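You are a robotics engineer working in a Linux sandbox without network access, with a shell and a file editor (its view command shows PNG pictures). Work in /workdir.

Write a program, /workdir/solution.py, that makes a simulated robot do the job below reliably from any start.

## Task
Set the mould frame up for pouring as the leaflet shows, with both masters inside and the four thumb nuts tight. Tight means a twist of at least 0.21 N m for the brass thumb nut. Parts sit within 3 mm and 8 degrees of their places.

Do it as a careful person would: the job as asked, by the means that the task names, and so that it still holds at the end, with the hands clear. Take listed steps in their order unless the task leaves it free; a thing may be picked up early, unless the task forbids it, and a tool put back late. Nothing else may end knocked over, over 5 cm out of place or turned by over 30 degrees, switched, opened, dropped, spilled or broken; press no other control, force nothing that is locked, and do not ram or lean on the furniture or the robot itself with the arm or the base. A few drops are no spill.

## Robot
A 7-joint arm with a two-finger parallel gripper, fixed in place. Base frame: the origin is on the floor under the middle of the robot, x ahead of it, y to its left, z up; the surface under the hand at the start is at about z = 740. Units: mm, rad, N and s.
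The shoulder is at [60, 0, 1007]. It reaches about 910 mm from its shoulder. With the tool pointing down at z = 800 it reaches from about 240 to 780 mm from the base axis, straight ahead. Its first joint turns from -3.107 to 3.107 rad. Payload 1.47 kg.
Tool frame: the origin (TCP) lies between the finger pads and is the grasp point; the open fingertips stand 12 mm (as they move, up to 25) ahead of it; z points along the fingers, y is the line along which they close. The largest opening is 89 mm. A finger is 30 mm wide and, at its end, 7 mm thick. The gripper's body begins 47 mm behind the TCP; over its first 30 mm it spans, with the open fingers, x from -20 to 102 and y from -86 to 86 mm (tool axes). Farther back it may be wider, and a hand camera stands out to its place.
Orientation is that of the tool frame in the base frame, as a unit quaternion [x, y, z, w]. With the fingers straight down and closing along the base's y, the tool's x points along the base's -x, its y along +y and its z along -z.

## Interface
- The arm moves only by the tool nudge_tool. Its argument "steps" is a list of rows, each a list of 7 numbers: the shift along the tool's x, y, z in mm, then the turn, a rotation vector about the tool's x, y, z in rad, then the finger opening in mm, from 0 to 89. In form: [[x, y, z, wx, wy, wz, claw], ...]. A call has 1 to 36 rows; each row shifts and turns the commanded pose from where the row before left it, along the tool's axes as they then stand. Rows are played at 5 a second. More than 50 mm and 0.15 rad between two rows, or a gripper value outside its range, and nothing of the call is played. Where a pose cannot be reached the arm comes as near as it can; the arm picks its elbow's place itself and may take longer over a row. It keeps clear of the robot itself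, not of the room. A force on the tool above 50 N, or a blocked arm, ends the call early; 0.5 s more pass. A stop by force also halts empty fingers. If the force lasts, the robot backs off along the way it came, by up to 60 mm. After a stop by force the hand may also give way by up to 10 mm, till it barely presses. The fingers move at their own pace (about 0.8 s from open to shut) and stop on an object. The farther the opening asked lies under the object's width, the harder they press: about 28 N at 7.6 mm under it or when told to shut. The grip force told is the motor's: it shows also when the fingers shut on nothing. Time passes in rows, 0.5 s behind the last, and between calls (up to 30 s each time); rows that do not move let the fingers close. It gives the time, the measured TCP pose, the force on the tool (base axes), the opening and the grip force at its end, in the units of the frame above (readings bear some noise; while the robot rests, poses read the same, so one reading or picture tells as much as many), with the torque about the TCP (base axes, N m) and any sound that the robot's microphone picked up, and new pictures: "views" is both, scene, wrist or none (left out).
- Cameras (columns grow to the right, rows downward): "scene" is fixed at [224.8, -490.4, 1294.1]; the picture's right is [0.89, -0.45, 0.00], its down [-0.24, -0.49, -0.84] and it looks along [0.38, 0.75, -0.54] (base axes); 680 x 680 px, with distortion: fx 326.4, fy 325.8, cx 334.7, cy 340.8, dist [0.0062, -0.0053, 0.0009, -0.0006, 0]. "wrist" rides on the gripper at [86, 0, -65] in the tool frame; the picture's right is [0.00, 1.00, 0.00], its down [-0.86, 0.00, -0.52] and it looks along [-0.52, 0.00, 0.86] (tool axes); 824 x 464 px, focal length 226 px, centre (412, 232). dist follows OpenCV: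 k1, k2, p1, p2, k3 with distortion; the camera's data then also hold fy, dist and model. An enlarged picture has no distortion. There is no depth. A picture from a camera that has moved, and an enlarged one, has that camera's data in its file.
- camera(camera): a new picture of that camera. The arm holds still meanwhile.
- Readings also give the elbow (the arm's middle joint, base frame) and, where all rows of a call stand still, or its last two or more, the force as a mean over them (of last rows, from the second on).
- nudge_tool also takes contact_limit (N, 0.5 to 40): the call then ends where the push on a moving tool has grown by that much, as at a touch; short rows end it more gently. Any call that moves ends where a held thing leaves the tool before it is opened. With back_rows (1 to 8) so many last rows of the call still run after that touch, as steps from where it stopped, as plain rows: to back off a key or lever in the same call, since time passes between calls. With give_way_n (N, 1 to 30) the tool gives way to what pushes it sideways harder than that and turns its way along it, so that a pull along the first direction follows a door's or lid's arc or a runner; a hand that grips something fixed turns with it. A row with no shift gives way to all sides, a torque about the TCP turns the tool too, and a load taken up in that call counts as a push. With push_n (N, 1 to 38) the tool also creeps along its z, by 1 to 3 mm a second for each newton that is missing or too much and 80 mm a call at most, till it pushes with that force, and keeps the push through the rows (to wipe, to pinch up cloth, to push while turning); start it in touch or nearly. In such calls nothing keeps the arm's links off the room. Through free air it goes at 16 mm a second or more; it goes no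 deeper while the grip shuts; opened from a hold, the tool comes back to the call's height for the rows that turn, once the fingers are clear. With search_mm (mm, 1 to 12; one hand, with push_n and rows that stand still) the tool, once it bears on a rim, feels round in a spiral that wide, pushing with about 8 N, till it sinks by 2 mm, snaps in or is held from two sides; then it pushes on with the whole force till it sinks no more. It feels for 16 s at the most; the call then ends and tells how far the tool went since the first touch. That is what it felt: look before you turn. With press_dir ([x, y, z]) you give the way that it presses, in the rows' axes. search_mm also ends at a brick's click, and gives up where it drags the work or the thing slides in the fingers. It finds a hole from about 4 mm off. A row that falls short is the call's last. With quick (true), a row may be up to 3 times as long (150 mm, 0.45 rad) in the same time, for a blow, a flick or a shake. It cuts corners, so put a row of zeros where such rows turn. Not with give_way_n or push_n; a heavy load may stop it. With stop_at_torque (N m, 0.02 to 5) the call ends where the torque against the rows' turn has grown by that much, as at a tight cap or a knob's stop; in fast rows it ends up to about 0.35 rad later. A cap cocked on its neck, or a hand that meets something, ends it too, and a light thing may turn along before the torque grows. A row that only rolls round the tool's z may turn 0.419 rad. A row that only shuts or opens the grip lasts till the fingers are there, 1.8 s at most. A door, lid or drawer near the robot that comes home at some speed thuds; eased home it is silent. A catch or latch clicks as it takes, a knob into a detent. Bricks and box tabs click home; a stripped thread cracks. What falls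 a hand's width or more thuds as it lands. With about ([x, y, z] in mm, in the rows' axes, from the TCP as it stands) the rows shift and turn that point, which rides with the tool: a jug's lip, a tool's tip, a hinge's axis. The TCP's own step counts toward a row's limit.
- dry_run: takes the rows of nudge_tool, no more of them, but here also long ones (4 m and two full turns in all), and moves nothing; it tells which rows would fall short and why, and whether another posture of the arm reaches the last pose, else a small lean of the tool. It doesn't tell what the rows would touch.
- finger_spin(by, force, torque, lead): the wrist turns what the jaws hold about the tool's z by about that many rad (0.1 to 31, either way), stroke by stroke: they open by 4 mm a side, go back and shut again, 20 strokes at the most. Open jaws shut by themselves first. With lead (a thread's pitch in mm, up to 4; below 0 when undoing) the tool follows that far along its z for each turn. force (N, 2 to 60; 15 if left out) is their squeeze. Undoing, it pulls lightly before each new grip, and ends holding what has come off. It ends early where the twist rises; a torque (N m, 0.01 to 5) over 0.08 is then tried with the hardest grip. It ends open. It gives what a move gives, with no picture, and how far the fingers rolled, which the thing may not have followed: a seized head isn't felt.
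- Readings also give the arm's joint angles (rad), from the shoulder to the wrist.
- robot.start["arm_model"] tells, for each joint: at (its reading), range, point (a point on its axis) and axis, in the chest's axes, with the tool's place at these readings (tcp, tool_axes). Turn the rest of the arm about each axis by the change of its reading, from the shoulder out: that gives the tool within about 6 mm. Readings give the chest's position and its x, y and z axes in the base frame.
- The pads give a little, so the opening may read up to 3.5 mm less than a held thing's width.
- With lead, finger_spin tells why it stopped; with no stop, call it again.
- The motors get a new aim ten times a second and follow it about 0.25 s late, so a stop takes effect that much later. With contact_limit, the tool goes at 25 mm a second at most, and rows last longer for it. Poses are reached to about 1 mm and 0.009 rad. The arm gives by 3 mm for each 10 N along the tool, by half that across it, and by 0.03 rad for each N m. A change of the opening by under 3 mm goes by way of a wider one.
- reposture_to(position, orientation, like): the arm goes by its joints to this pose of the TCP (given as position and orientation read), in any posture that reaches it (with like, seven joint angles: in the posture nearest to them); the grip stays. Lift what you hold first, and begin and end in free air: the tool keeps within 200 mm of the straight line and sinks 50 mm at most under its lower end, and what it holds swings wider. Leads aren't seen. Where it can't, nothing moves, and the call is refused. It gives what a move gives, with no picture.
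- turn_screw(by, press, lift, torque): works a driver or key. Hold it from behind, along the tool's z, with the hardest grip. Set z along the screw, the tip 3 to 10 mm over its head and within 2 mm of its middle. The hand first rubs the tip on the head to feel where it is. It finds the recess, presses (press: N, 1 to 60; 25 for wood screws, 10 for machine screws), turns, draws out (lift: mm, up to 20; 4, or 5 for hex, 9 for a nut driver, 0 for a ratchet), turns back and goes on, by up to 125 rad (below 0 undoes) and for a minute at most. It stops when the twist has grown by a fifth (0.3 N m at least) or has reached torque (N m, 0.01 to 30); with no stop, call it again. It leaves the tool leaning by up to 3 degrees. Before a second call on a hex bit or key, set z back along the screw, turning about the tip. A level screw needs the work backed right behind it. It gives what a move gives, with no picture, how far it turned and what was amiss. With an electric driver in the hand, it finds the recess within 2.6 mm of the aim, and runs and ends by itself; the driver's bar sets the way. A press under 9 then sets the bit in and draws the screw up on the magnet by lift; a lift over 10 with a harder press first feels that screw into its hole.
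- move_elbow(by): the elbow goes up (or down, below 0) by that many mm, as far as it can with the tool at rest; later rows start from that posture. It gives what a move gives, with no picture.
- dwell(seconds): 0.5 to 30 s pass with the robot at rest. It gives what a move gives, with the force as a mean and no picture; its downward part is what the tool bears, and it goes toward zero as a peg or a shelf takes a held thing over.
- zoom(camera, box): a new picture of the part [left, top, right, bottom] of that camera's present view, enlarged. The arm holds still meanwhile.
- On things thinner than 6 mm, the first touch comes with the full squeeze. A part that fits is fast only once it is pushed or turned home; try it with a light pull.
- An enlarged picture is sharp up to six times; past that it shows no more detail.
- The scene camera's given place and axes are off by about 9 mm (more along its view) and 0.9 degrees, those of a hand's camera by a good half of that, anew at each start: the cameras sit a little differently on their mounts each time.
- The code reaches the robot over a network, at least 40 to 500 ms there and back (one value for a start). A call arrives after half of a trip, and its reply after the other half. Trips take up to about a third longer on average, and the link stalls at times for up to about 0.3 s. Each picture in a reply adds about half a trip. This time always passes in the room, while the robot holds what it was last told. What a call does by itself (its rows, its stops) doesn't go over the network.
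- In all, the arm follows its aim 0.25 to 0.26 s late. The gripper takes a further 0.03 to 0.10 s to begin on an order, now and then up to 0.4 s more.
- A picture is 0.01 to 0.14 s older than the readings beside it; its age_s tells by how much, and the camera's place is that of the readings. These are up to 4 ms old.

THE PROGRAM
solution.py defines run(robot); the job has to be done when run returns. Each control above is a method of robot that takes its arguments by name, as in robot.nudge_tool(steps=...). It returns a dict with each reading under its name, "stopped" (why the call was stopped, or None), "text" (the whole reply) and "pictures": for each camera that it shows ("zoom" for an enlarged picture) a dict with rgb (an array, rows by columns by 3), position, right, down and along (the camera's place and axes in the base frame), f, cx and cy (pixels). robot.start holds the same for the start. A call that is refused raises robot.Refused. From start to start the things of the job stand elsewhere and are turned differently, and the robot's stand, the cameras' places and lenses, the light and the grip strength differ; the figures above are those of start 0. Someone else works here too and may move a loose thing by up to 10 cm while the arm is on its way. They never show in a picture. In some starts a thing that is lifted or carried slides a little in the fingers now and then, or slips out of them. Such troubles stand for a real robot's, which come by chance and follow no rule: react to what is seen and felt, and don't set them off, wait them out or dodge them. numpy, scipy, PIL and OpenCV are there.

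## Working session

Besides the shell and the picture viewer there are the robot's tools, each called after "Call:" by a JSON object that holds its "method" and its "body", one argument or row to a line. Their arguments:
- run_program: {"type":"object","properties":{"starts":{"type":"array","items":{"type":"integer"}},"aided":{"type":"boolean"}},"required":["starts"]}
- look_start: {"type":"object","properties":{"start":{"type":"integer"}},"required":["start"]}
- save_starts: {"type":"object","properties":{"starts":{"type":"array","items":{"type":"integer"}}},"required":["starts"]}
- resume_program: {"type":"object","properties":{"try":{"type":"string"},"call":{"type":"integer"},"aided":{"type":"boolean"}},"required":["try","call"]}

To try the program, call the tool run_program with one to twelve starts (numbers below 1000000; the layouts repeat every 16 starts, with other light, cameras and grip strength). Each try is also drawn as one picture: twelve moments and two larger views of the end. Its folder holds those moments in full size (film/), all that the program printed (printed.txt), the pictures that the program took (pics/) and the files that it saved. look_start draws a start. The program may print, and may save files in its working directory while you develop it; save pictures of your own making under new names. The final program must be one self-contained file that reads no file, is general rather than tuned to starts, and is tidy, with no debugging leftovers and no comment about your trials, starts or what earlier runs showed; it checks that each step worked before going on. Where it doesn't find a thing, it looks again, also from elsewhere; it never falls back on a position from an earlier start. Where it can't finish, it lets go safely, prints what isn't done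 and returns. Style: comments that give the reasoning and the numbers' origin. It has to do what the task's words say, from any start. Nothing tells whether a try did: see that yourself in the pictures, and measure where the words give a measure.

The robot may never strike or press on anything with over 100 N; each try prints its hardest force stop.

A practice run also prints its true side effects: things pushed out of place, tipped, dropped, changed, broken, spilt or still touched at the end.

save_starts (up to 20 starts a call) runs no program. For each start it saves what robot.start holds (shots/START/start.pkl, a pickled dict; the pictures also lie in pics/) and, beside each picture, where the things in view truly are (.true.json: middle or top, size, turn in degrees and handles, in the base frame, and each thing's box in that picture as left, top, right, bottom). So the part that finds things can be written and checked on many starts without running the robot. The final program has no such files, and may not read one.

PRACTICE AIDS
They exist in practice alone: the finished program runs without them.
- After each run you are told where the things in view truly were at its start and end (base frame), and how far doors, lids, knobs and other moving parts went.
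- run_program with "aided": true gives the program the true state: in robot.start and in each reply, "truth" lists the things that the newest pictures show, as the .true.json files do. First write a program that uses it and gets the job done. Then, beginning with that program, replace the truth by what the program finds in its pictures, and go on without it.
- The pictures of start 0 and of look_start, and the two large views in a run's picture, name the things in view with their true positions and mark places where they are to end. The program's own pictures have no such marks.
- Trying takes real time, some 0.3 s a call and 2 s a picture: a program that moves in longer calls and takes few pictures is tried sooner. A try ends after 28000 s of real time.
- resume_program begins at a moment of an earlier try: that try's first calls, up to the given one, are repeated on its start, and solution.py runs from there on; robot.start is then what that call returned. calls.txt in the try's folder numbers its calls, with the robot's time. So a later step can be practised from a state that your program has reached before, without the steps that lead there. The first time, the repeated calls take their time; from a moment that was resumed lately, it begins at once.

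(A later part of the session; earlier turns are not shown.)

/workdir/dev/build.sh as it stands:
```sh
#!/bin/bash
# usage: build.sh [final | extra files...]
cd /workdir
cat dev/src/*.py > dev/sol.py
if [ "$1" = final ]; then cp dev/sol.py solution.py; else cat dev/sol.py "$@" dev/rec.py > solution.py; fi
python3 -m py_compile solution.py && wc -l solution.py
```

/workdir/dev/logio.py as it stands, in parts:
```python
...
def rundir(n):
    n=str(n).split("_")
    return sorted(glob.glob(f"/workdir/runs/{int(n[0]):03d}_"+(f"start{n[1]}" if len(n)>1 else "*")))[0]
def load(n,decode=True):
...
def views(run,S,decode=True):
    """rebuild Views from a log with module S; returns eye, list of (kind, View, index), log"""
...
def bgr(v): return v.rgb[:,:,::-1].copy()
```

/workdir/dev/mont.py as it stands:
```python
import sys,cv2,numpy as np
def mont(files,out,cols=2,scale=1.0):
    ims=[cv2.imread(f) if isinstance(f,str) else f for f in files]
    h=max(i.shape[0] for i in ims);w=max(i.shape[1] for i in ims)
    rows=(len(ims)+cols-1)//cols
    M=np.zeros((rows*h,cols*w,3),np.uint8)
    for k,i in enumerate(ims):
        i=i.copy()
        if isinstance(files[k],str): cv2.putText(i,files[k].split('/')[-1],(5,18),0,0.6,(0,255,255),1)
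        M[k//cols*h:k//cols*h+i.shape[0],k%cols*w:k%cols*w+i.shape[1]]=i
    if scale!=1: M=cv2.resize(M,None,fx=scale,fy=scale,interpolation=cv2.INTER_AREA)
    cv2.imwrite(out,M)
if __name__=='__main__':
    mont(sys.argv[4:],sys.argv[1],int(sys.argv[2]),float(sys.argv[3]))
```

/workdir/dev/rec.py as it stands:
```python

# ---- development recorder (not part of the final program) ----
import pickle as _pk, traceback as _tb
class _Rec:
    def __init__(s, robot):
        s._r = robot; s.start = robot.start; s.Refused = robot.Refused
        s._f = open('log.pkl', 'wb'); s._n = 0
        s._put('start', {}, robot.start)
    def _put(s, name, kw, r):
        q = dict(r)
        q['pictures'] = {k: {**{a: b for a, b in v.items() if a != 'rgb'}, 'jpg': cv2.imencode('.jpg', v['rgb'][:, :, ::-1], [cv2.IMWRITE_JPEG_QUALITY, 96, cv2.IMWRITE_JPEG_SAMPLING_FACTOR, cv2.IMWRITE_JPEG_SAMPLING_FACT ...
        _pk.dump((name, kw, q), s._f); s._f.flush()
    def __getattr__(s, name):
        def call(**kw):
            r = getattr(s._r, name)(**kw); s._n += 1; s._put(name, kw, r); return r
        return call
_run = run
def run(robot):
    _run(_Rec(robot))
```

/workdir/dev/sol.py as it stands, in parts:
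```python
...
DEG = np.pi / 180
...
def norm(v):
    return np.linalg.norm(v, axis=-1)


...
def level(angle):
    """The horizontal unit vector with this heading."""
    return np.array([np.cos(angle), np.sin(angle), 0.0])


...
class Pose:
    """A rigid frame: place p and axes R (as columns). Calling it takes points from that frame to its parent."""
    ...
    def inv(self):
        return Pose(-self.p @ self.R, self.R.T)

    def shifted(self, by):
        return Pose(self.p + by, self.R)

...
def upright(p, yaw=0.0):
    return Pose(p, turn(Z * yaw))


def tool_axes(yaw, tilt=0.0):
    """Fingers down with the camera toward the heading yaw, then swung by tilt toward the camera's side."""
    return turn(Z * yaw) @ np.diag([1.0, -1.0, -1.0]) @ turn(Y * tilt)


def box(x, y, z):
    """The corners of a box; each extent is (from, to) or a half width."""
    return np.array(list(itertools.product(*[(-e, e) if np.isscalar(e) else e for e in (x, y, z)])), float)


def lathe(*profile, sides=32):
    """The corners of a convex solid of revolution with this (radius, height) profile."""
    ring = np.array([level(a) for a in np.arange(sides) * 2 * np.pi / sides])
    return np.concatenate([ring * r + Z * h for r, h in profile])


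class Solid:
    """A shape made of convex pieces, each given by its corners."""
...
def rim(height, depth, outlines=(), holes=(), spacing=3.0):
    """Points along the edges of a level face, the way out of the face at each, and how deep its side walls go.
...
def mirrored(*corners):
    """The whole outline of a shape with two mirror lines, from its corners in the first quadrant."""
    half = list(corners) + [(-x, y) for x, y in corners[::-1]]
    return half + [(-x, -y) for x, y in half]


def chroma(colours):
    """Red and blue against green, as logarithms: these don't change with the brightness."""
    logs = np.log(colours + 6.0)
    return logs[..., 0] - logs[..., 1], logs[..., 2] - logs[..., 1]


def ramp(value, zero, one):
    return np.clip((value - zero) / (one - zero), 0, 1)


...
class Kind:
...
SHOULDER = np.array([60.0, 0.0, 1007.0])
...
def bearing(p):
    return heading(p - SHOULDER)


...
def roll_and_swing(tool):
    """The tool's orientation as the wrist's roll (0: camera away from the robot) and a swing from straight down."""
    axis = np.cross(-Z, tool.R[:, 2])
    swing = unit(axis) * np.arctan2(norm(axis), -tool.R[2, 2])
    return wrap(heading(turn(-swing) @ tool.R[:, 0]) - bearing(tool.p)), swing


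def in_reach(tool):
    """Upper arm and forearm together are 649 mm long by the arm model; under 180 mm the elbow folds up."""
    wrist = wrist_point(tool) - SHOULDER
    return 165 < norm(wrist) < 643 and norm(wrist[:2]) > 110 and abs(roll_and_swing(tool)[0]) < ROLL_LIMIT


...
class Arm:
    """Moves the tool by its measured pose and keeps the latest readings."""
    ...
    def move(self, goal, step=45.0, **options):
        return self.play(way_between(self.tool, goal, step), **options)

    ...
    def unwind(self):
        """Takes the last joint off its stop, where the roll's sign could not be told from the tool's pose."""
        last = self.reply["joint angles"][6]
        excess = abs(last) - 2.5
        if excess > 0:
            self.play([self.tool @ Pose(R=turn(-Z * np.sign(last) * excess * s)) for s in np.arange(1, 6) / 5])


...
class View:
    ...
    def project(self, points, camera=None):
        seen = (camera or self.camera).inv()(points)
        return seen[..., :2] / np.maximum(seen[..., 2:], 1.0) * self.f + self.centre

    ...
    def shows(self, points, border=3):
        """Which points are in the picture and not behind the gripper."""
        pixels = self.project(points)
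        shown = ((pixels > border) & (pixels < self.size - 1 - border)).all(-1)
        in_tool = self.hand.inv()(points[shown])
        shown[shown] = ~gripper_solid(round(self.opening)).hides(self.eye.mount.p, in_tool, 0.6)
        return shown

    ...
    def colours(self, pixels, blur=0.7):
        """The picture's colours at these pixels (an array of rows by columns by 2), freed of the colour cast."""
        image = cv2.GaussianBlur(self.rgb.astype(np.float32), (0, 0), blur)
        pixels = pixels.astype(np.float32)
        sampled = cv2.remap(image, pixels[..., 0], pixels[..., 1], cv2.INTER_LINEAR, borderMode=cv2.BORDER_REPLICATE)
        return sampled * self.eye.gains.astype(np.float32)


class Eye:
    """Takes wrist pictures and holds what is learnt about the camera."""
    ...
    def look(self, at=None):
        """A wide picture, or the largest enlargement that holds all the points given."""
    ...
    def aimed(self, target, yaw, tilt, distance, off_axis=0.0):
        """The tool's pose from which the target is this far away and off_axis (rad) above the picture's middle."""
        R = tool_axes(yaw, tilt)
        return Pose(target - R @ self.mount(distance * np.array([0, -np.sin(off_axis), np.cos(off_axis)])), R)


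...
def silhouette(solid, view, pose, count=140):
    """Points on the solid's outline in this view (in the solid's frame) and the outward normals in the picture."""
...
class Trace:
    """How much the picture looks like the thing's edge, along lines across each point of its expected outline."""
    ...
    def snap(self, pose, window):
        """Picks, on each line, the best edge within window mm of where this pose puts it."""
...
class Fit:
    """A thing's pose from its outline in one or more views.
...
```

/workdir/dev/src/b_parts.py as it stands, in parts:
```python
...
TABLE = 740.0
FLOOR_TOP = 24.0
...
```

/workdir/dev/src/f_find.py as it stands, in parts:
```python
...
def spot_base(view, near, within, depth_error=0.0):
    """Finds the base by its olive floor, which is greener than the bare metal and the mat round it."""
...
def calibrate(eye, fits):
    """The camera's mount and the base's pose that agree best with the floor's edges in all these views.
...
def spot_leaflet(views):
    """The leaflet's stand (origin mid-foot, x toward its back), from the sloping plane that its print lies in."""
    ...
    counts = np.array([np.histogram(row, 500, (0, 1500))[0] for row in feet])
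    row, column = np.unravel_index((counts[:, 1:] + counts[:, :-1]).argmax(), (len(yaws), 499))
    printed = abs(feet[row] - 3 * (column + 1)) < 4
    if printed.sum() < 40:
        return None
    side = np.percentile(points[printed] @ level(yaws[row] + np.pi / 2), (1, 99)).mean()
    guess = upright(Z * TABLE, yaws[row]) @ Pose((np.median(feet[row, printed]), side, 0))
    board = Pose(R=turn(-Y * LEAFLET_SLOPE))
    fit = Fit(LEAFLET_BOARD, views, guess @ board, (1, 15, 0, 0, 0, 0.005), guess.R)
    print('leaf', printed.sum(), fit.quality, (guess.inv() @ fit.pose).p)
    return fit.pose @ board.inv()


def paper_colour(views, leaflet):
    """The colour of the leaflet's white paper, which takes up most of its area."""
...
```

```bash
cd /workdir && python3 -c "
import pickle,json,glob
for t in json.load(open(glob.glob('shots/0/pics/*scene*.true.json')[0]))['things']: print(t)
" | cut -c1-200; grep -l "pouring cone" -r runs/*/ shots --include=*.json --include=*.txt | head; grep -h -A3 "pouring cone\|thumb nut" -r runs/004*/ --include=*.json | head -20; cd dev; python3 -c "
from logio import *
for r in ['5_0','5_2','8_1','8_4','8_7','8_12','8_14','8_15']:
    S=set()
    for n,k,rep in load(r,False):
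        for t in rep.get('truth') or []:
            if 'nut' in t['name'] or 'cone' in t['name']: S.add((t['name'][-4:],*t['centre'],*t['size']))
    print(r,S)
"
```

```text
{'name': 'mould frame base', 'centre': [435.0, 274.0, 788.0], 'size': [170.0, 140.0, 97.0], 'yaw': -53.0, 'tilt': 0, 'foot_top_z': [740.0, 837.0], 'box': [246, 316, 321, 378]}
{'name': 'toadstool master', 'centre': [262.0, 209.0, 762.0], 'size': [33.0, 33.0, 45.0], 'yaw': -45.0, 'tilt': 0, 'foot_top_z': [740.0, 785.0], 'box': [221, 372, 234, 389]}
{'name': 'acorn master', 'centre': [318.0, 188.0, 762.0], 'size': [28.0, 28.0, 44.0], 'yaw': 17.0, 'tilt': 0, 'foot_top_z': [740.0, 784.0], 'box': [246, 372, 258, 388]}
{'name': 'blue register key', 'centre': [219.0, 302.0, 751.0], 'size': [14.0, 14.0, 22.0], 'yaw': -161.0, 'tilt': 0, 'foot_top_z': [740.0, 762.0], 'box': [203, 364, 209, 373]}
{'name': 'blue register key', 'centre': [789.0, 85.0, 751.0], 'size': [14.0, 14.0, 22.0], 'yaw': 173.0, 'tilt': 0, 'foot_top_z': [740.0, 762.0], 'box': [420, 353, 425, 361]}
{'name': 'blue register key', 'centre': [384.0, 116.0, 751.0], 'size': [14.0, 14.0, 22.0], 'yaw': -151.0, 'tilt': 0, 'foot_top_z': [740.0, 762.0], 'box': [283, 387, 289, 396]}
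{'name': 'blue register key', 'centre': [675.0, 112.0, 751.0], 'size': [14.0, 14.0, 22.0], 'yaw': -26.0, 'tilt': 0, 'foot_top_z': [740.0, 762.0], 'box': [382, 358, 387, 366]}
{'name': 'slotted corner post', 'centre': [299.0, 251.0, 770.0], 'size': [22.0, 22.0, 60.0], 'yaw': 47.0, 'tilt': 0, 'foot_top_z': [740.0, 800.0], 'box': [231, 353, 246, 377]}
{'name': 'slotted corner post', 'centre': [180.0, 354.0, 770.0], 'size': [22.0, 22.0, 60.0], 'yaw': 156.0, 'tilt': 0, 'foot_top_z': [740.0, 800.0], 'box': [180, 345, 195, 367]}
{'name': 'slotted corner post', 'centre': [234.0, 508.0, 770.0], 'size': [22.0, 22.0, 60.0], 'yaw': 26.0, 'tilt': 0, 'foot_top_z': [740.0, 800.0], 'box': [194, 317, 207, 338]}
{'name': 'slotted corner post', 'centre': [364.0, 160.0, 770.0], 'size': [22.0, 22.0, 60.0], 'yaw': 47.0, 'tilt': 0, 'foot_top_z': [740.0, 800.0], 'box': [264, 365, 279, 390]}
{'name': 'short acrylic wall', 'centre': [516.0, 116.0, 778.0], 'size': [88.0, 5.0, 59.0], 'yaw': -49.0, 'tilt': 0, 'foot_top_z': [748.0, 807.0], 'box': [317, 356, 349, 382]}
{'name': 'short acrylic wall', 'centre': [543.0, 140.0, 778.0], 'size': [88.0, 5.0, 59.0], 'yaw': -49.0, 'tilt': 0, 'foot_top_z': [748.0, 807.0], 'box': [323, 348, 354, 372]}
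{'name': 'long acrylic wall', 'centre': [571.0, 165.0, 778.0], 'size': [118.0, 5.0, 59.0], 'yaw': -49.0, 'tilt': 0, 'foot_top_z': [748.0, 807.0], 'box': [324, 341, 364, 368]}
{'name': 'long acrylic wall', 'centre': [599.0, 189.0, 778.0], 'size': [118.0, 5.0, 59.0], 'yaw': -49.0, 'tilt': 0, 'foot_top_z': [748.0, 807.0], 'box': [329, 334, 368, 361]}
{'name': 'teal top plate', 'centre': [300.0, 409.0, 758.0], 'size': [156.0, 126.0, 8.0], 'yaw': -45.0, 'tilt': 0, 'foot_top_z': [754.0, 762.0], 'box': [193, 326, 261, 356]}
5_0 set()
5_2 set()
8_1 set()
8_4 set()
8_7 set()
8_12 set()
8_14 set()
8_15 set()
```

```bash
cd /workdir/dev && sed -i "/print('leaf'/d; s/(1, 15, 0, 0, 0, 0.005)/(1, 30, 0, 0, 0, 0.005)/" src/f_find.py && cat > t_start.py <<'E'
def start_up(robot):
    arm = Arm(robot); eye = Eye(arm)
    arm.unwind()
    side = np.sign(roll_and_swing(arm.tool)[0])
    be = bearing(arm.tool.p)
    arm.move(Pose(SHOULDER+level(be)*320+Z*70, tool_axes(be+side*2.8))); wides=[eye.look()]
    near = SHOULDER+level(be)*420; near[2]=TABLE
    f = spot_base(wides[0], near, 400, 12)
    base = upright([*f.pose.p[:2],TABLE]); fits=[]
    be = bearing(base.p)
    for roll, tilt, dist, off, lat in [(2.7,0,300,0,0),(2.7,0,200,0.1,60),(1.57,-0.35,210,0.1,0),(0,0.45,220,0,0),(-1.57,0.5,200,0,0),(-1.2,0,200,0,-50),(-2.7,0,200,0.1,-60)]:
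        B = base.p+Z*FLOOR_TOP
        g = eye.aimed(B, be+side*roll, tilt, dist, off)
        g = g.shifted(g.R[:,1]*lat*side); g.p[2]=max(g.p[2],885)
        arm.move(g)
        if abs(roll)>2: wides.append(eye.look())
        fits.append(spot_base(eye.look(B+box(77,77,0)), base.p, 25, 3 if fits else 12))
        base, r = calibrate(eye, fits)
    leaflet = spot_leaflet(wides); eye.gains = 200/paper_colour(wides, leaflet)
    import pickle; pickle.dump((eye.mount.p,eye.mount.R,base.p,base.yaw,leaflet.p,leaflet.yaw,eye.gains),open('cal.pkl','wb'))
    print(base.p, base.yaw/DEG, r, leaflet.inv()(base.p))
    return arm, eye, base, leaflet
E
cat > t_prof.py <<'E'
def run(robot):
    arm, eye, base, leaflet = start_up(robot)
    T = robot.start['truth']
    def near(w): return min([np.array(t['centre']) for t in T if w in t['name']], key=lambda p: norm(p-leaflet((-220,-130,0))))
    for P, s in [(near('key'),13),(near('toad'),24),(near('acorn'),24),(leaflet((-232,-262,7)),18),(near('post'),30),(near('short'),70),(near('plate'),80),(leaflet((-212,337,25)),30)]:
        be = bearing(P)
        for roll, tilt, dist, off in [(0,0.1,190,0.44),(0,0,250,-0.1),(1.57,-0.4,330,0),(-1.57,-0.4,330,0),(-0.8,-0.2,260,0)]:
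            g = eye.aimed(P, be+roll, tilt, dist, off); g.p[2]=max(g.p[2],880)
            q = leaflet.inv()(g.p)
            if not in_reach(g) or q[0]>-40: print('skip',P,roll); continue
            arm.move(g); eye.look(P+box(s,s,s*0.8 if s<50 else 20))
E
./build.sh dev/t_start.py dev/t_prof.py
```

```text
783 solution.py
```

Call:
{"method": "run_program", "body": {
  "starts": [1],
  "aided": true
}}

```text
start 1: the program ran to its end; ended at 221 s after 150 calls; force stops 0; side effects: none; picture: runs/009_start1/film.png
truly, at the start (base frame, mm): mould frame base middle [380.0, 338.0, 788.0], turned -51.0 degrees; toadstool master middle [320.0, 206.0, 762.0], turned -157.0 degrees; acorn master middle [404.0, 99.0, 762.0], turned -170.0 degrees; blue register key middle [533.0, 96.0, 751.0], turned -42.0 degrees; blue register key middle [539.0, 0.0, 751.0], turned 60.0 degrees; blue register key middle [377.0, 158.0, 751.0], turned -4.0 degrees; blue register key middle [712.0, 155.0, 751.0], turned 43.0 degrees; slotted corner post middle [138.0, 525.0, 770.0], turned 142.0 degrees; slotted corner post middle [124.0, 350.0, 770.0], turned -167.0 degrees; slotted corner post middle [90.0, 398.0, 770.0], turned 46.0 degrees; slotted corner post middle [229.0, 294.0, 770.0], turned -65.0 degrees; short acrylic wall middle [466.0, 162.0, 778.0], turned -51.0 degrees; short acrylic wall middle [495.0, 185.0, 778.0], turned -51.0 degrees; long acrylic wall middle [523.0, 209.0, 778.0], turned -51.0 degrees; long acrylic wall middle [552.0, 232.0, 778.0], turned -51.0 degrees; teal top plate middle [201.0, 431.0, 758.0], turned -43.0 degrees
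truly, at the end (base frame, mm): mould frame base middle [380.0, 338.0, 788.0], turned -51.0 degrees; toadstool master middle [320.0, 206.0, 762.0], turned -157.0 degrees; acorn master middle [404.0, 99.0, 762.0], turned -170.0 degrees; blue register key middle [533.0, 96.0, 751.0], turned -42.0 degrees; blue register key middle [539.0, 0.0, 751.0], turned 60.0 degrees; blue register key middle [377.0, 158.0, 751.0], turned -4.0 degrees; blue register key middle [712.0, 155.0, 751.0], turned 43.0 degrees; slotted corner post middle [138.0, 525.0, 770.0], turned 142.0 degrees; slotted corner post middle [124.0, 350.0, 770.0], turned -167.0 degrees; slotted corner post middle [90.0, 398.0, 770.0], turned 46.0 degrees; slotted corner post middle [229.0, 294.0, 770.0], turned -65.0 degrees; short acrylic wall middle [466.0, 162.0, 778.0], turned -51.0 degrees; short acrylic wall middle [495.0, 185.0, 778.0], turned -51.0 degrees; long acrylic wall middle [523.0, 209.0, 778.0], turned -51.0 degrees; long acrylic wall middle [552.0, 232.0, 778.0], turned -51.0 degrees; teal top plate middle [201.0, 431.0, 758.0], turned -43.0 degrees
[379.79987059 337.82291653 740.60637877] -50.64709384533156 0.6862196041032284 [-90.35096563  -1.49540155   0.60637877]
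```

```bash
cd /workdir/dev && cat >> logio.py <<'E'
def calib(run,eye,S):
    import os
    f=rundir(run)+'/cal.pkl'
    c=pickle.load(open(f,'rb')) if os.path.exists(f) else pickle.load(open('/workdir/dev/cal8.pkl','rb'))[int(run.split('_')[1])]
    eye.mount=S.Pose(c[0],c[1]);eye.gains=c[6]
    return S.upright(c[2],c[3]),S.upright(c[4],c[5])
E
OMP_NUM_THREADS=1 python3 -c "
from logio import *
from mont import mont
import sol as S
eye,V,L=views('9_1',S)
ims=[]
for i in range(11,len(V)):
    im=bgr(V[i]);cv2.putText(im,str(i),(10,50),0,1.8,(0,255,255),3);ims.append(im)
mont(ims,'../pics/m.png',5,0.42)
"
```

```text
(no output)
```

View /workdir/pics/m.png

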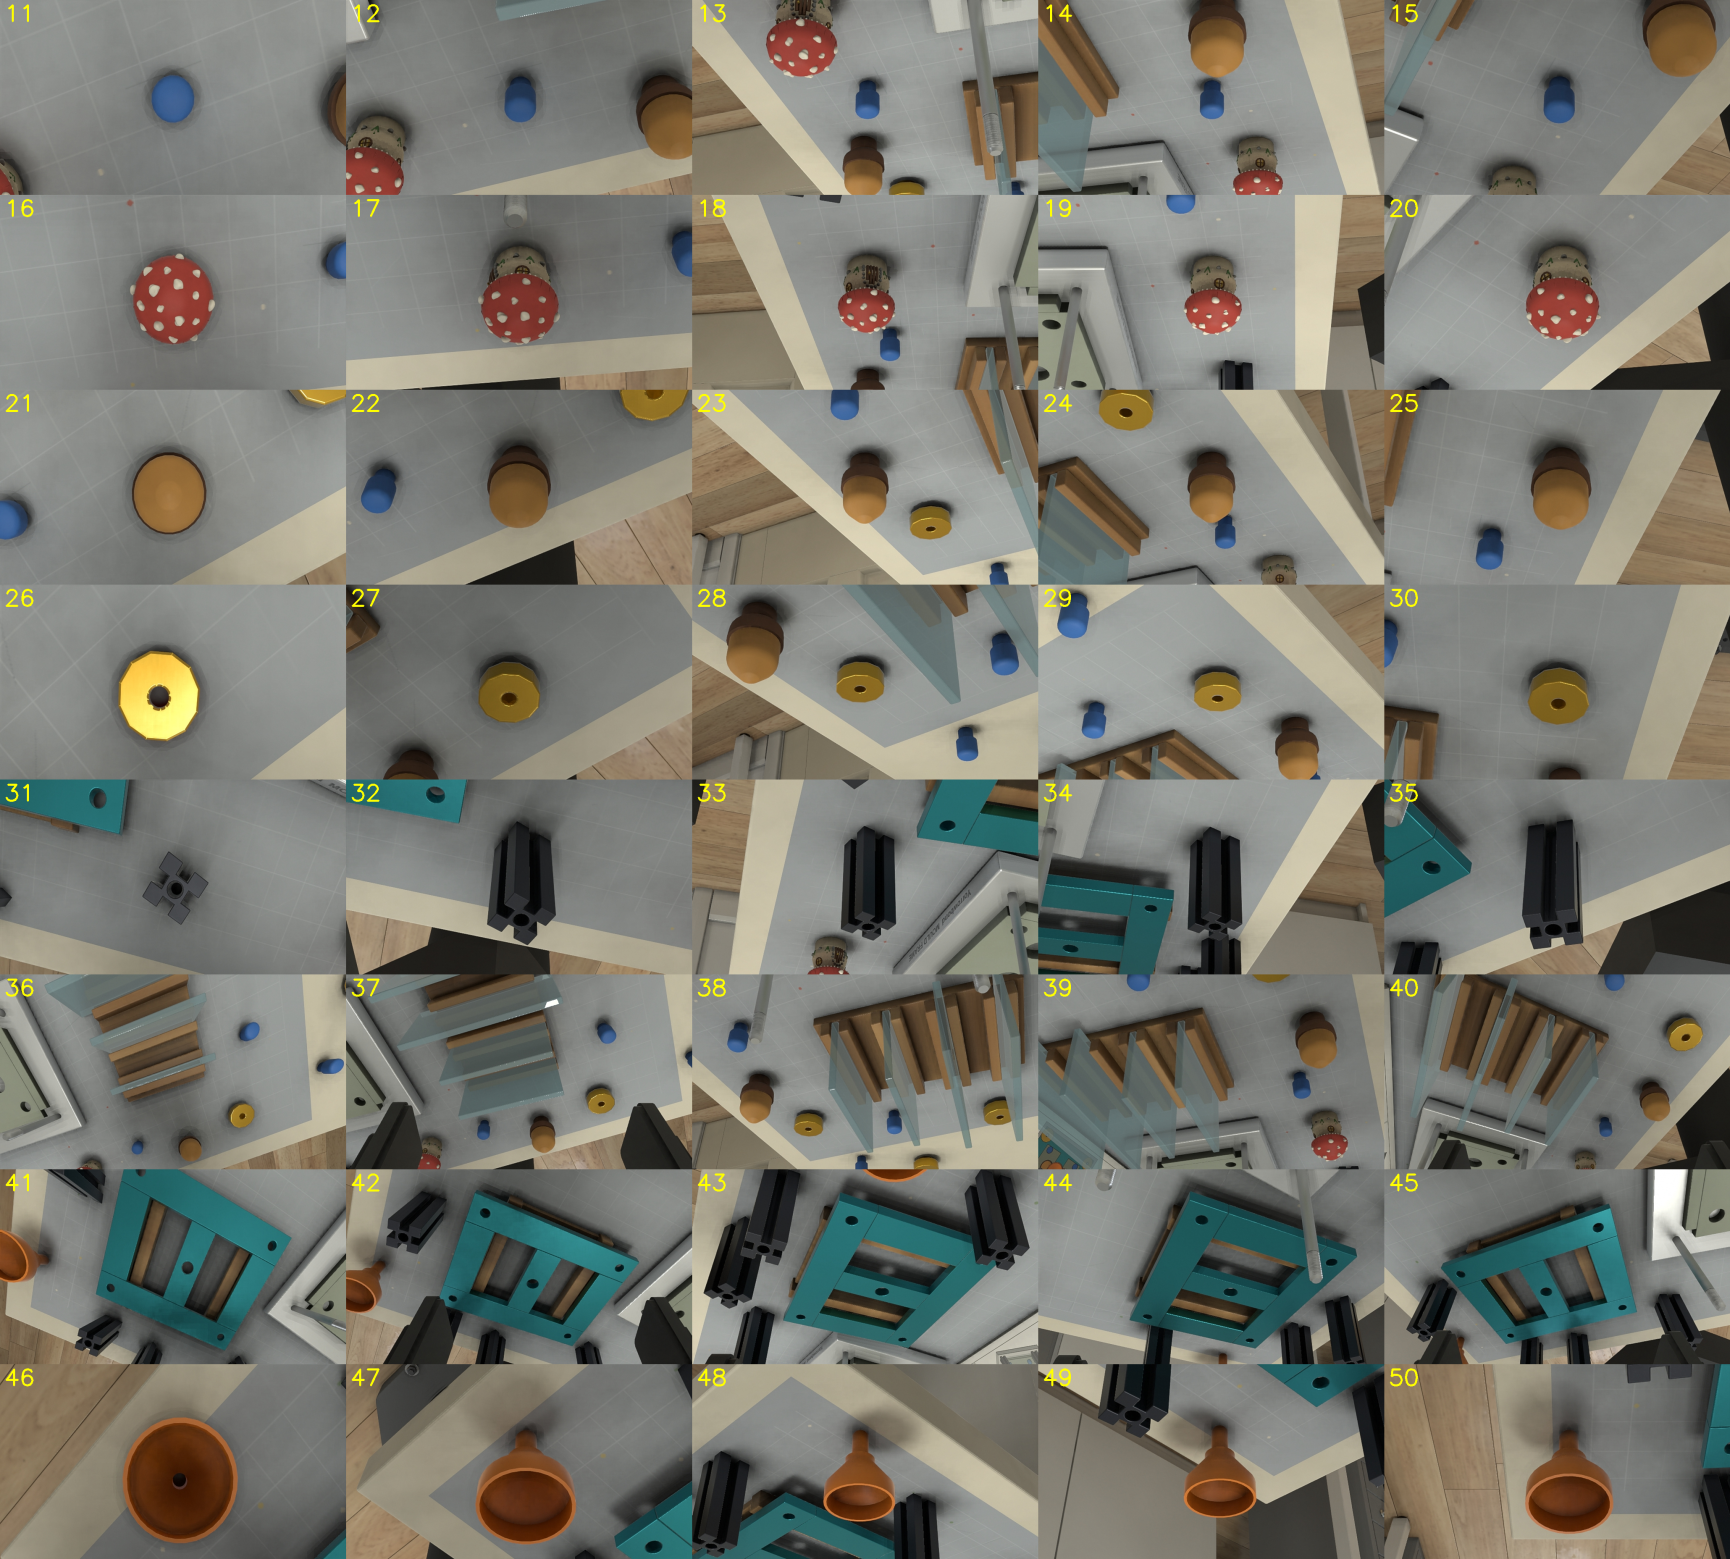

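```bash
cd /workdir/dev && cat > o_prof.py <<'E'
from logio import *
from mont import mont
import sol as S,time
from sol import *
eye,V,L=views('9_1',S);base,leaf=calib('9_1',eye,S)
def blue(c): r,b=chroma(c); return ramp(b-r,0.3,0.6)
def warm(c): r,b=chroma(c); return ramp(r-b,0.3,0.55)
def toad(c): r,b=chroma(c); return np.maximum(ramp(r,0.4,0.7),0.8*ramp(r-b,0.15,0.3))
M={'key':(11,(377,158),blue,lambda p:Solid(lathe((p[0]-.5,0),(p[0],.6),(p[0],8)),lathe((p[1],8),(p[1],p[2]),(p[3],20.5),(p[4],22))),[5,7,18,6,3]),
'toad':(16,(320,206),toad,lambda p:Solid(lathe((p[0],0),(p[0],8),(p[1],14),(10,28)),lathe((p[2],p[3]),(p[2],p[3]+3),(p[4],38),(p[5],42),(2,44.5))),[12,12.5,16,28,13,8]),
'acorn':(21,(404,99),warm,lambda p:Solid(lathe((p[0],0),(p[0],10)),lathe((p[1],10),(p[2],15),(p[3],20),(p[4],30),(p[5],36),(p[6],40),(1,44))),[9,10,13,14,12.5,10,6]),
'nut':(26,leaf((-232,-262,0))[:2],warm,lambda p:Solid(lathe((p[0],0),(p[0],5)),lathe((p[1],p[2]),(p[1],p[3]))),[7,14.5,4,14]),
'funnel':(46,leaf((-212,337,0))[:2],warm,lambda p:Solid(lathe((p[0],0),(p[0],p[1])),lathe((p[2],p[1]),(p[2],p[3])),lathe((p[2],p[3]),(p[4],p[5]),(p[6],p[7]))),[5,12,7,20,20,38,21,50])}
ims=[]
for name,(i0,xy,like,mk,p) in M.items():
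    W=V[i0:i0+5];p=np.array(p,float);pose=upright((*xy,740.4))
    for it in range(6):
        k=Kind(name,mk(p),like);f=Fit(k,W,pose,(3,3,0,0,0,0) if it==0 else (.5,.5,0,0,0,0));pose=f.pose
        T=[Trace(k,v,pose,2.5) for v in W];E=[]
        for t in T:
            t.snap(pose,2.0 if it<3 else 0.8);E.append((t.pixels+t.normals*t.edge[:,None])[t.weight>0.5])
        def res(x):
            so=mk(x[2:]);po=pose.shifted([*x[:2],0]);out=[]
            for v,e,t in zip(W,E,T):
                d=[]
                for pc in so.pieces:
                    h=ConvexHull(v.project(po(pc))).equations;d.append((e@h[:,:2].T+h[:,2]).max(1))
                out.append(np.min(d,0)/t.scale)
            return np.r_[np.concatenate(out),(x[2:]-p)*0.05]
        r=least_squares(res,np.r_[0,0,p],loss='soft_l1',f_scale=0.15,diff_step=1e-3,max_nfev=15);p=r.x[2:];pose=pose.shifted([*r.x[:2],0])
    print(name,p,pose.p,round(f.quality,2),np.median(abs(r.fun)).round(3))
    k=Kind(name,mk(p),like)
    print('   single',[(Fit(k,[v],pose.shifted([1,1,0]),(2,2,0,0,0,0)).pose.p-pose.p)[:2] for v in W])
    for v in W[1:4]:
        pts,_=silhouette(k.solid,v,pose);px=v.project(pose(pts));c=(px.min(0)+px.max(0))/2;s=280/np.ptp(px,axis=0).max()
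        A=np.array([[s,0,160-s*c[0]],[0,s,160-s*c[1]]]);im=cv2.warpAffine(bgr(v),A,(320,320),flags=cv2.INTER_CUBIC)
        for q in px: cv2.circle(im,tuple(np.round((q-c)*s+160).astype(int)),0,(0,255,0),-1)
        ims.append(im[::-1,::-1])
mont(ims,'../pics/m.png',5)
E
OMP_NUM_THREADS=1 timeout 550 python3 o_prof.py
```

```text
key [ 4.99  6.87 18.94  5.72  3.  ] [377.57 158.01 740.4 ] 0.79 0.153
   single [array([-0.01,  0.3 ]), array([-0.04, -0.06]), array([ 0.53, -0.07]), array([-0.22, -0.41]), array([ 0.02, -0.09])]
toad [11.59 12.66 16.2  28.34 12.53  7.1 ] [320.09 205.93 740.4 ] 0.46 0.215
   single [array([-0.05,  0.19]), array([-0.22, -0.48]), array([ 0.3 , -0.09]), array([-0.08, -0.66]), array([ 0.15, -0.17])]
acorn [ 8.67 11.83 14.07 13.69 12.58 10.31  5.97] [404.12  98.71 740.4 ] 0.68 0.23
   single [array([0.48, 0.56]), array([-0.07, -0.14]), array([ 0.36, -0.14]), array([-0.4 , -0.65]), array([ 0.06, -0.04])]
nut [ 7.   13.69  4.29 13.23] [460.9   57.43 740.4 ] 0.78 0.175
   single [array([0.09, 0.21]), array([-0.13, -0.07]), array([0.46, 0.04]), array([-0.39, -0.05]), array([-0.03, -0.35])]
funnel [ 4.4  18.93  8.32 22.8  19.64 39.22 20.11 49.63] [ 56.82 486.04 740.4 ] 0.84 0.17
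   single [array([-0.13,  0.1 ]), array([ 0.06, -0.16]), array([0.34, 0.27]), array([ 0.16, -0.45]), array([0.25, 0.1 ])]
```

View /workdir/pics/m.png

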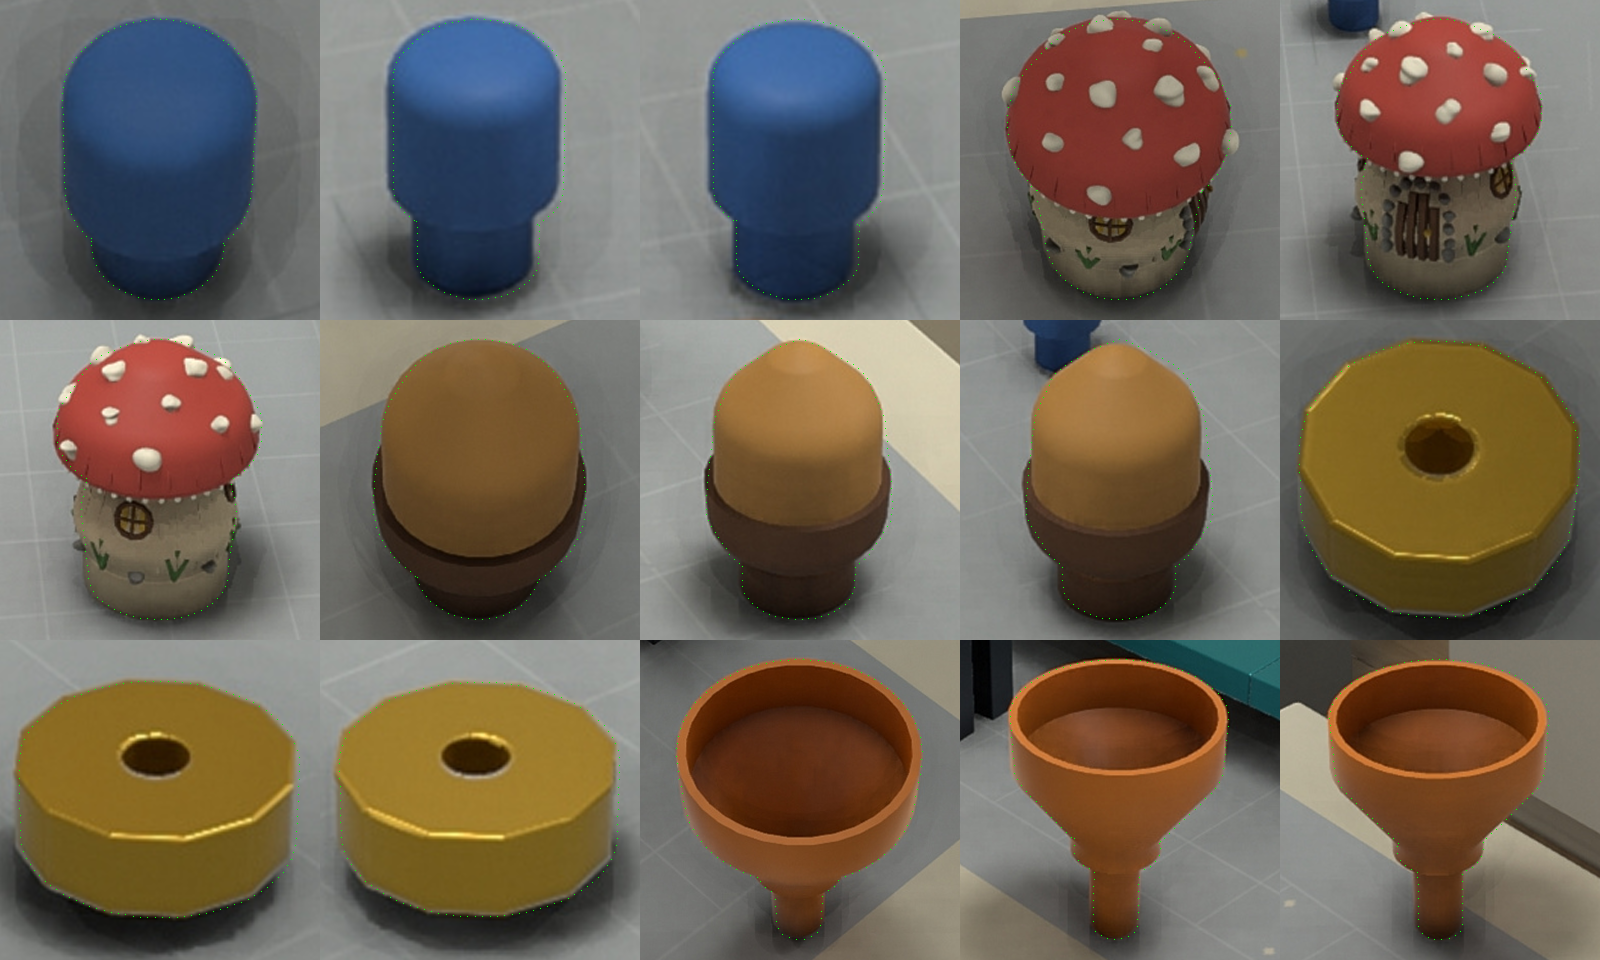

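```bash
cd /workdir/dev && cat > o_flat.py <<'E'
from logio import *
from mont import mont
import sol as S,time
from sol import *
eye,V,L=views('9_1',S);base,leaf=calib('9_1',eye,S)
def rect(v,pose,half,grid,gain=1,n=560):
    t=np.linspace(-half,half,n);G=pose(t[None,:,None]*X-t[:,None,None]*Y)
    im=np.clip(v.colours(v.project(G),0.3)*gain,0,255).astype(np.uint8)[:,:,::-1].copy()
    g=np.arange(-(half//grid),half//grid+1)*grid
    for a in g:
        for b in g: cv2.circle(im,(int(round((a+half)/2/half*(n-1))),int(round((b+half)/2/half*(n-1)))),2 if a==0 and b==0 else 1,(0,0,255),-1)
    return im
post=Kind('p',Solid(box(11,11,(0,60))),None)
f=Fit(post,V[31:36],upright((229,294,740.4),-65*DEG),(1,1,0,0,0,0.03));print(f.pose.p,f.pose.yaw/DEG,f.quality)
ims=[rect(V[31],f.pose.shifted(60*Z),14,2,1.8)]
pl=Kind('p',Solid(box(78,63,(0,8))),None,rim=rim(8,8,[mirrored((78,63))]))
f=Fit(pl,V[41:46],upright((201,431,754.4),-43*DEG),(1,1,1,0,0,0.02));print(f.pose.p,f.pose.yaw/DEG,f.quality)
ims+=[rect(V[41],f.pose.shifted(8*Z),90,10),rect(V[42],f.pose,90,10)]
w=upright((509,197,740.4),-51*DEG)
ims+=[rect(V[36],w.shifted(67*Z),90,10),rect(V[36],w.shifted(20*Z),90,10),rect(V[38],w@Pose((-45,0,0),np.column_stack([-Y,Z,-X])),90,10)]
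mont(ims,'../pics/m.png',3)
E
OMP_NUM_THREADS=1 timeout 550 python3 o_flat.py
```

```text
[228.66 293.93 740.4 ] -63.93057500311939 0.6
[201.29 430.37 753.62] -42.41807879220638 0.7241758241758242
```

View /workdir/pics/m.png

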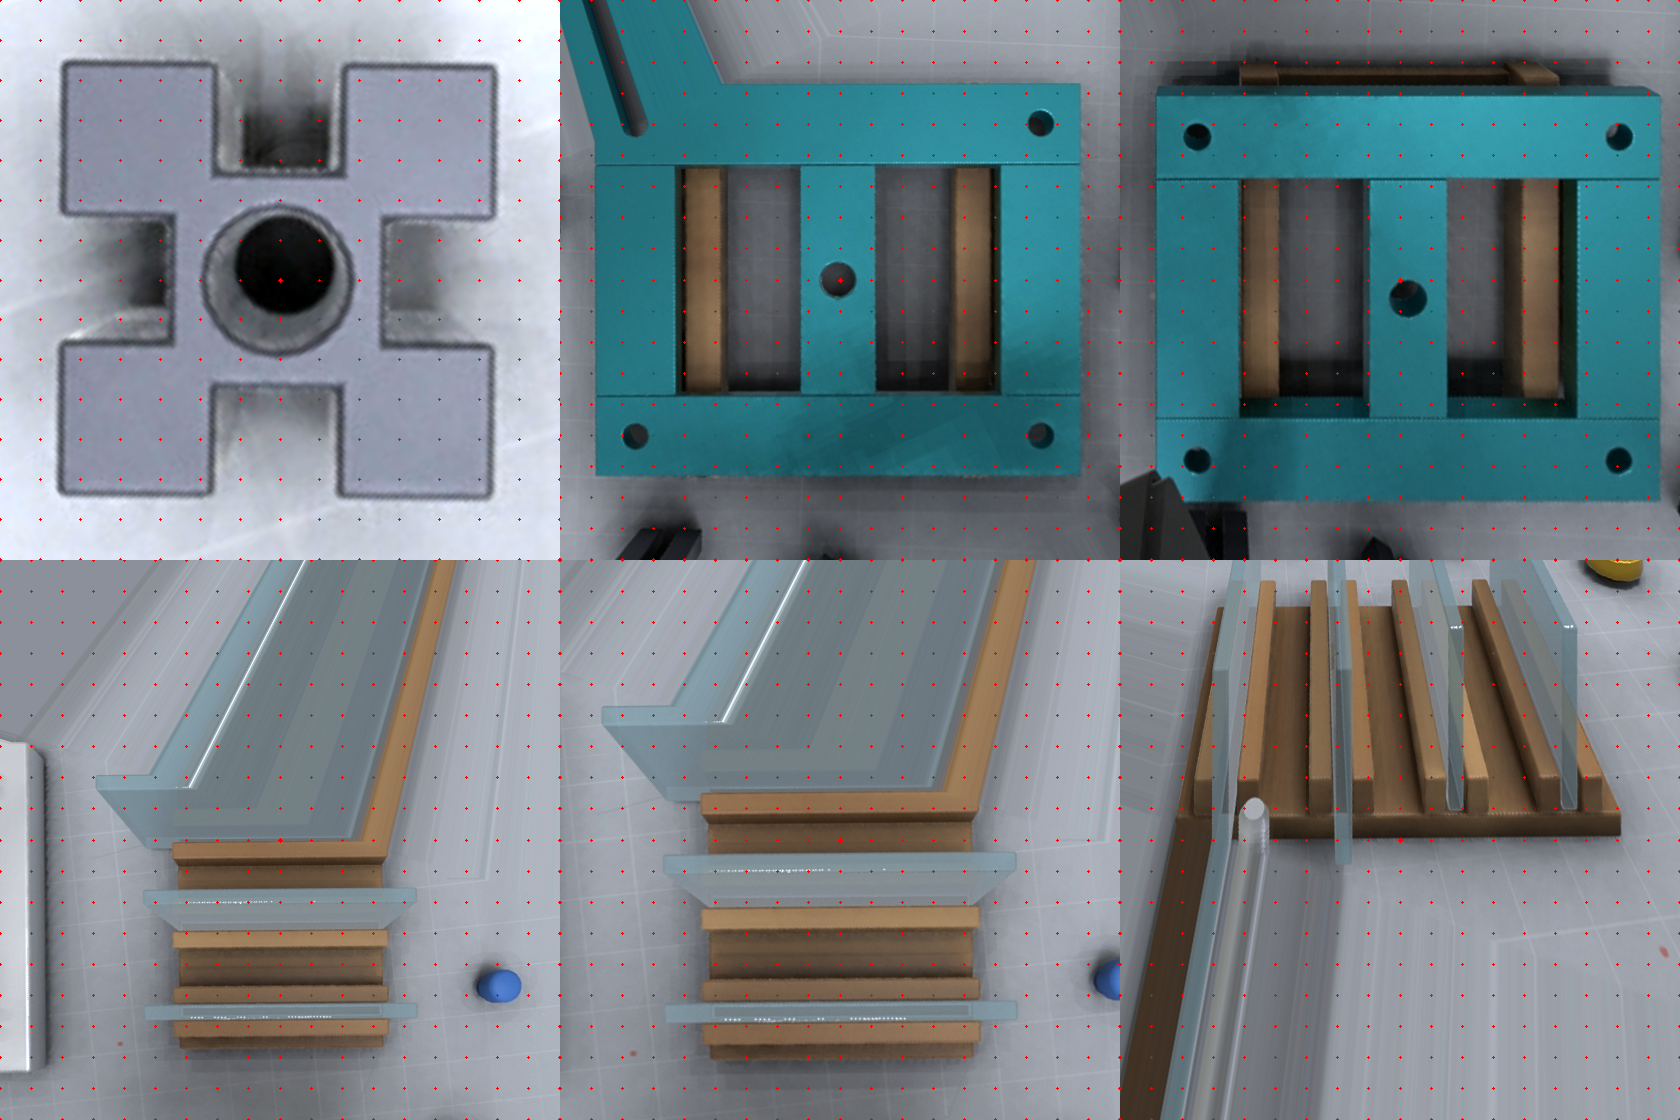

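```bash
cd /workdir/dev
cat > o_col.py <<'E'
from logio import *
import sol as S
from sol import *
D={}
for s in (1,4,7,12,14,15):
    eye,V,L=views(f'8_{s}',S);base,leaf=calib(f'8_{s}',eye,S)
    W=[V[0]]+V[17:]
    P=[]
    for t in L[0][2]['truth']:
        po=upright((*t['centre'][:2],t['foot_top_z'][0]),t['yaw']*DEG);n=t['name']
        if 'key' in n: P+=[('key',po((0,0,16)))]
        if 'toad' in n: P+=[('toad',po((x,y,35))) for x in(-6,0,6) for y in (-6,0,6)]
        if 'acorn' in n: P+=[('acorn',po((x,y,32))) for x in(-4,4) for y in (-4,4)]
        if 'post' in n: P+=[('post',po((x,y,z))) for x in(-5,5) for y in (-5,5) for z in (20,50)]
        if 'long' in n: P+=[('wall',po((x,0,z))) for x in(-52,52) for z in (45,52)]
        if 'plate' in n: P+=[('plate',po((x,y,8))) for x in(-40,0,40) for y in (-50,50)]+[('cradle',po((x,0,0))) for x in (-43,43)]
    ex={1:[('nut',-232,-262),('nut',-150,-395),('nut',-60,-313),('funnel',-212,337),('block',40,288)],4:[('nut',-210,-383),('nut',-82,-398),('nut',28,-284),('block',40,290)],12:[('nut',-212,-300),('nut',-135,-380),('nut',-73,-378),('block',40,290)],14:[('nut',-245,-113),('nut',-172,-210),('nut',-158,-275),('block',38,352)],7:[('nut',-82,-282),('nut',-30,-303),('block',55,290)]}
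    for n,a,b in ex.get(s,[]): P+=[(n,leaf((a+x,b+y,{'nut':11,'funnel':42,'block':18}[n]))) for x in(-6,6) for y in (-6,6)]
    P+=[('table',leaf((-100,-520,0))),('table',leaf((100,-450,0))),('mat',leaf((-262,150,0))),('mat',leaf((-10,130,0))),('floor',base((0,25,24))),('metal',base((0,60,16))),('parquet',leaf((-500,-600,-740)))]
    for v in W:
        pts=np.array([p for _,p in P]);c=v.colours(v.project(pts[None]))[0];ok=v.shows(pts)
        for (n,_),cc,o in zip(P,c,ok):
            if o: D.setdefault(n,[]).append(cc)
for n,c in D.items():
    c=np.array(c);r,b=chroma(c);q=(5,20,50,80,95)
    print(f'{n:8}',len(c),'r',np.percentile(r,q),'b',np.percentile(b,q),'v',np.percentile(c.max(1),q).round())
E
OMP_NUM_THREADS=1 timeout 550 python3 o_col.py
```

```text
toad     387 r [0.26 0.4  0.57 0.71 0.79] b [-0.1  -0.08 -0.06 -0.04 -0.03] v [142. 155. 173. 194. 218.]
acorn    159 r [0.27 0.28 0.3  0.3  0.31] b [-0.56 -0.54 -0.52 -0.48 -0.43] v [133. 147. 167. 184. 201.]
key      149 r [-0.46 -0.43 -0.4  -0.38 -0.05] b [0.09 0.45 0.46 0.48 0.49] v [137. 154. 175. 194. 213.]
post     1172 r [-0.17 -0.06 -0.04 -0.02  0.02] b [-0.02  0.05  0.1   0.14  0.18] v [10. 23. 41. 58. 74.]
wall     334 r [-0.19 -0.17 -0.14 -0.1  -0.06] b [0.01 0.03 0.06 0.07 0.08] v [126. 142. 156. 168. 181.]
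plate    240 r [-1.06 -1.04 -1.01 -0.97 -0.61] b [0.08 0.09 0.1  0.1  0.11] v [107. 115. 123. 138. 170.]
cradle   85 r [-0.62  0.17  0.22  0.24  0.25] b [-0.35 -0.33 -0.29 -0.2   0.08] v [108. 113. 127. 139. 147.]
nut      348 r [0.03 0.12 0.2  0.22 0.23] b [-1.   -0.92 -0.74 -0.34 -0.14] v [131. 146. 162. 176. 198.]
funnel   24 r [0.47 0.53 0.57 0.61 0.68] b [-1.14 -0.84 -0.74 -0.47 -0.41] v [100. 115. 131. 143. 154.]
block    109 r [0.15 0.21 0.23 0.26 0.29] b [-0.5  -0.36 -0.33 -0.31 -0.17] v [ 91. 124. 153. 171. 192.]
table    46 r [0.01 0.02 0.02 0.03 0.03] b [-0.07 -0.07 -0.06 -0.06 -0.05] v [195. 199. 212. 224. 231.]
mat      80 r [-0.32 -0.04 -0.03 -0.03 -0.01] b [0.01 0.04 0.06 0.07 0.09] v [ 72. 119. 154. 172. 194.]
floor    47 r [-0.05 -0.05 -0.05 -0.04 -0.04] b [-0.08 -0.07 -0.07 -0.06 -0.06] v [141. 148. 157. 166. 177.]
metal    48 r [-0.02 -0.02 -0.02 -0.01 -0.01] b [0.01 0.01 0.02 0.03 0.04] v [140. 165. 178. 207. 233.]
parquet  36 r [-0.05 -0.04  0.11  0.15  0.16] b [-0.21 -0.19 -0.15  0.06  0.07] v [ 72. 140. 156. 184. 199.]
```

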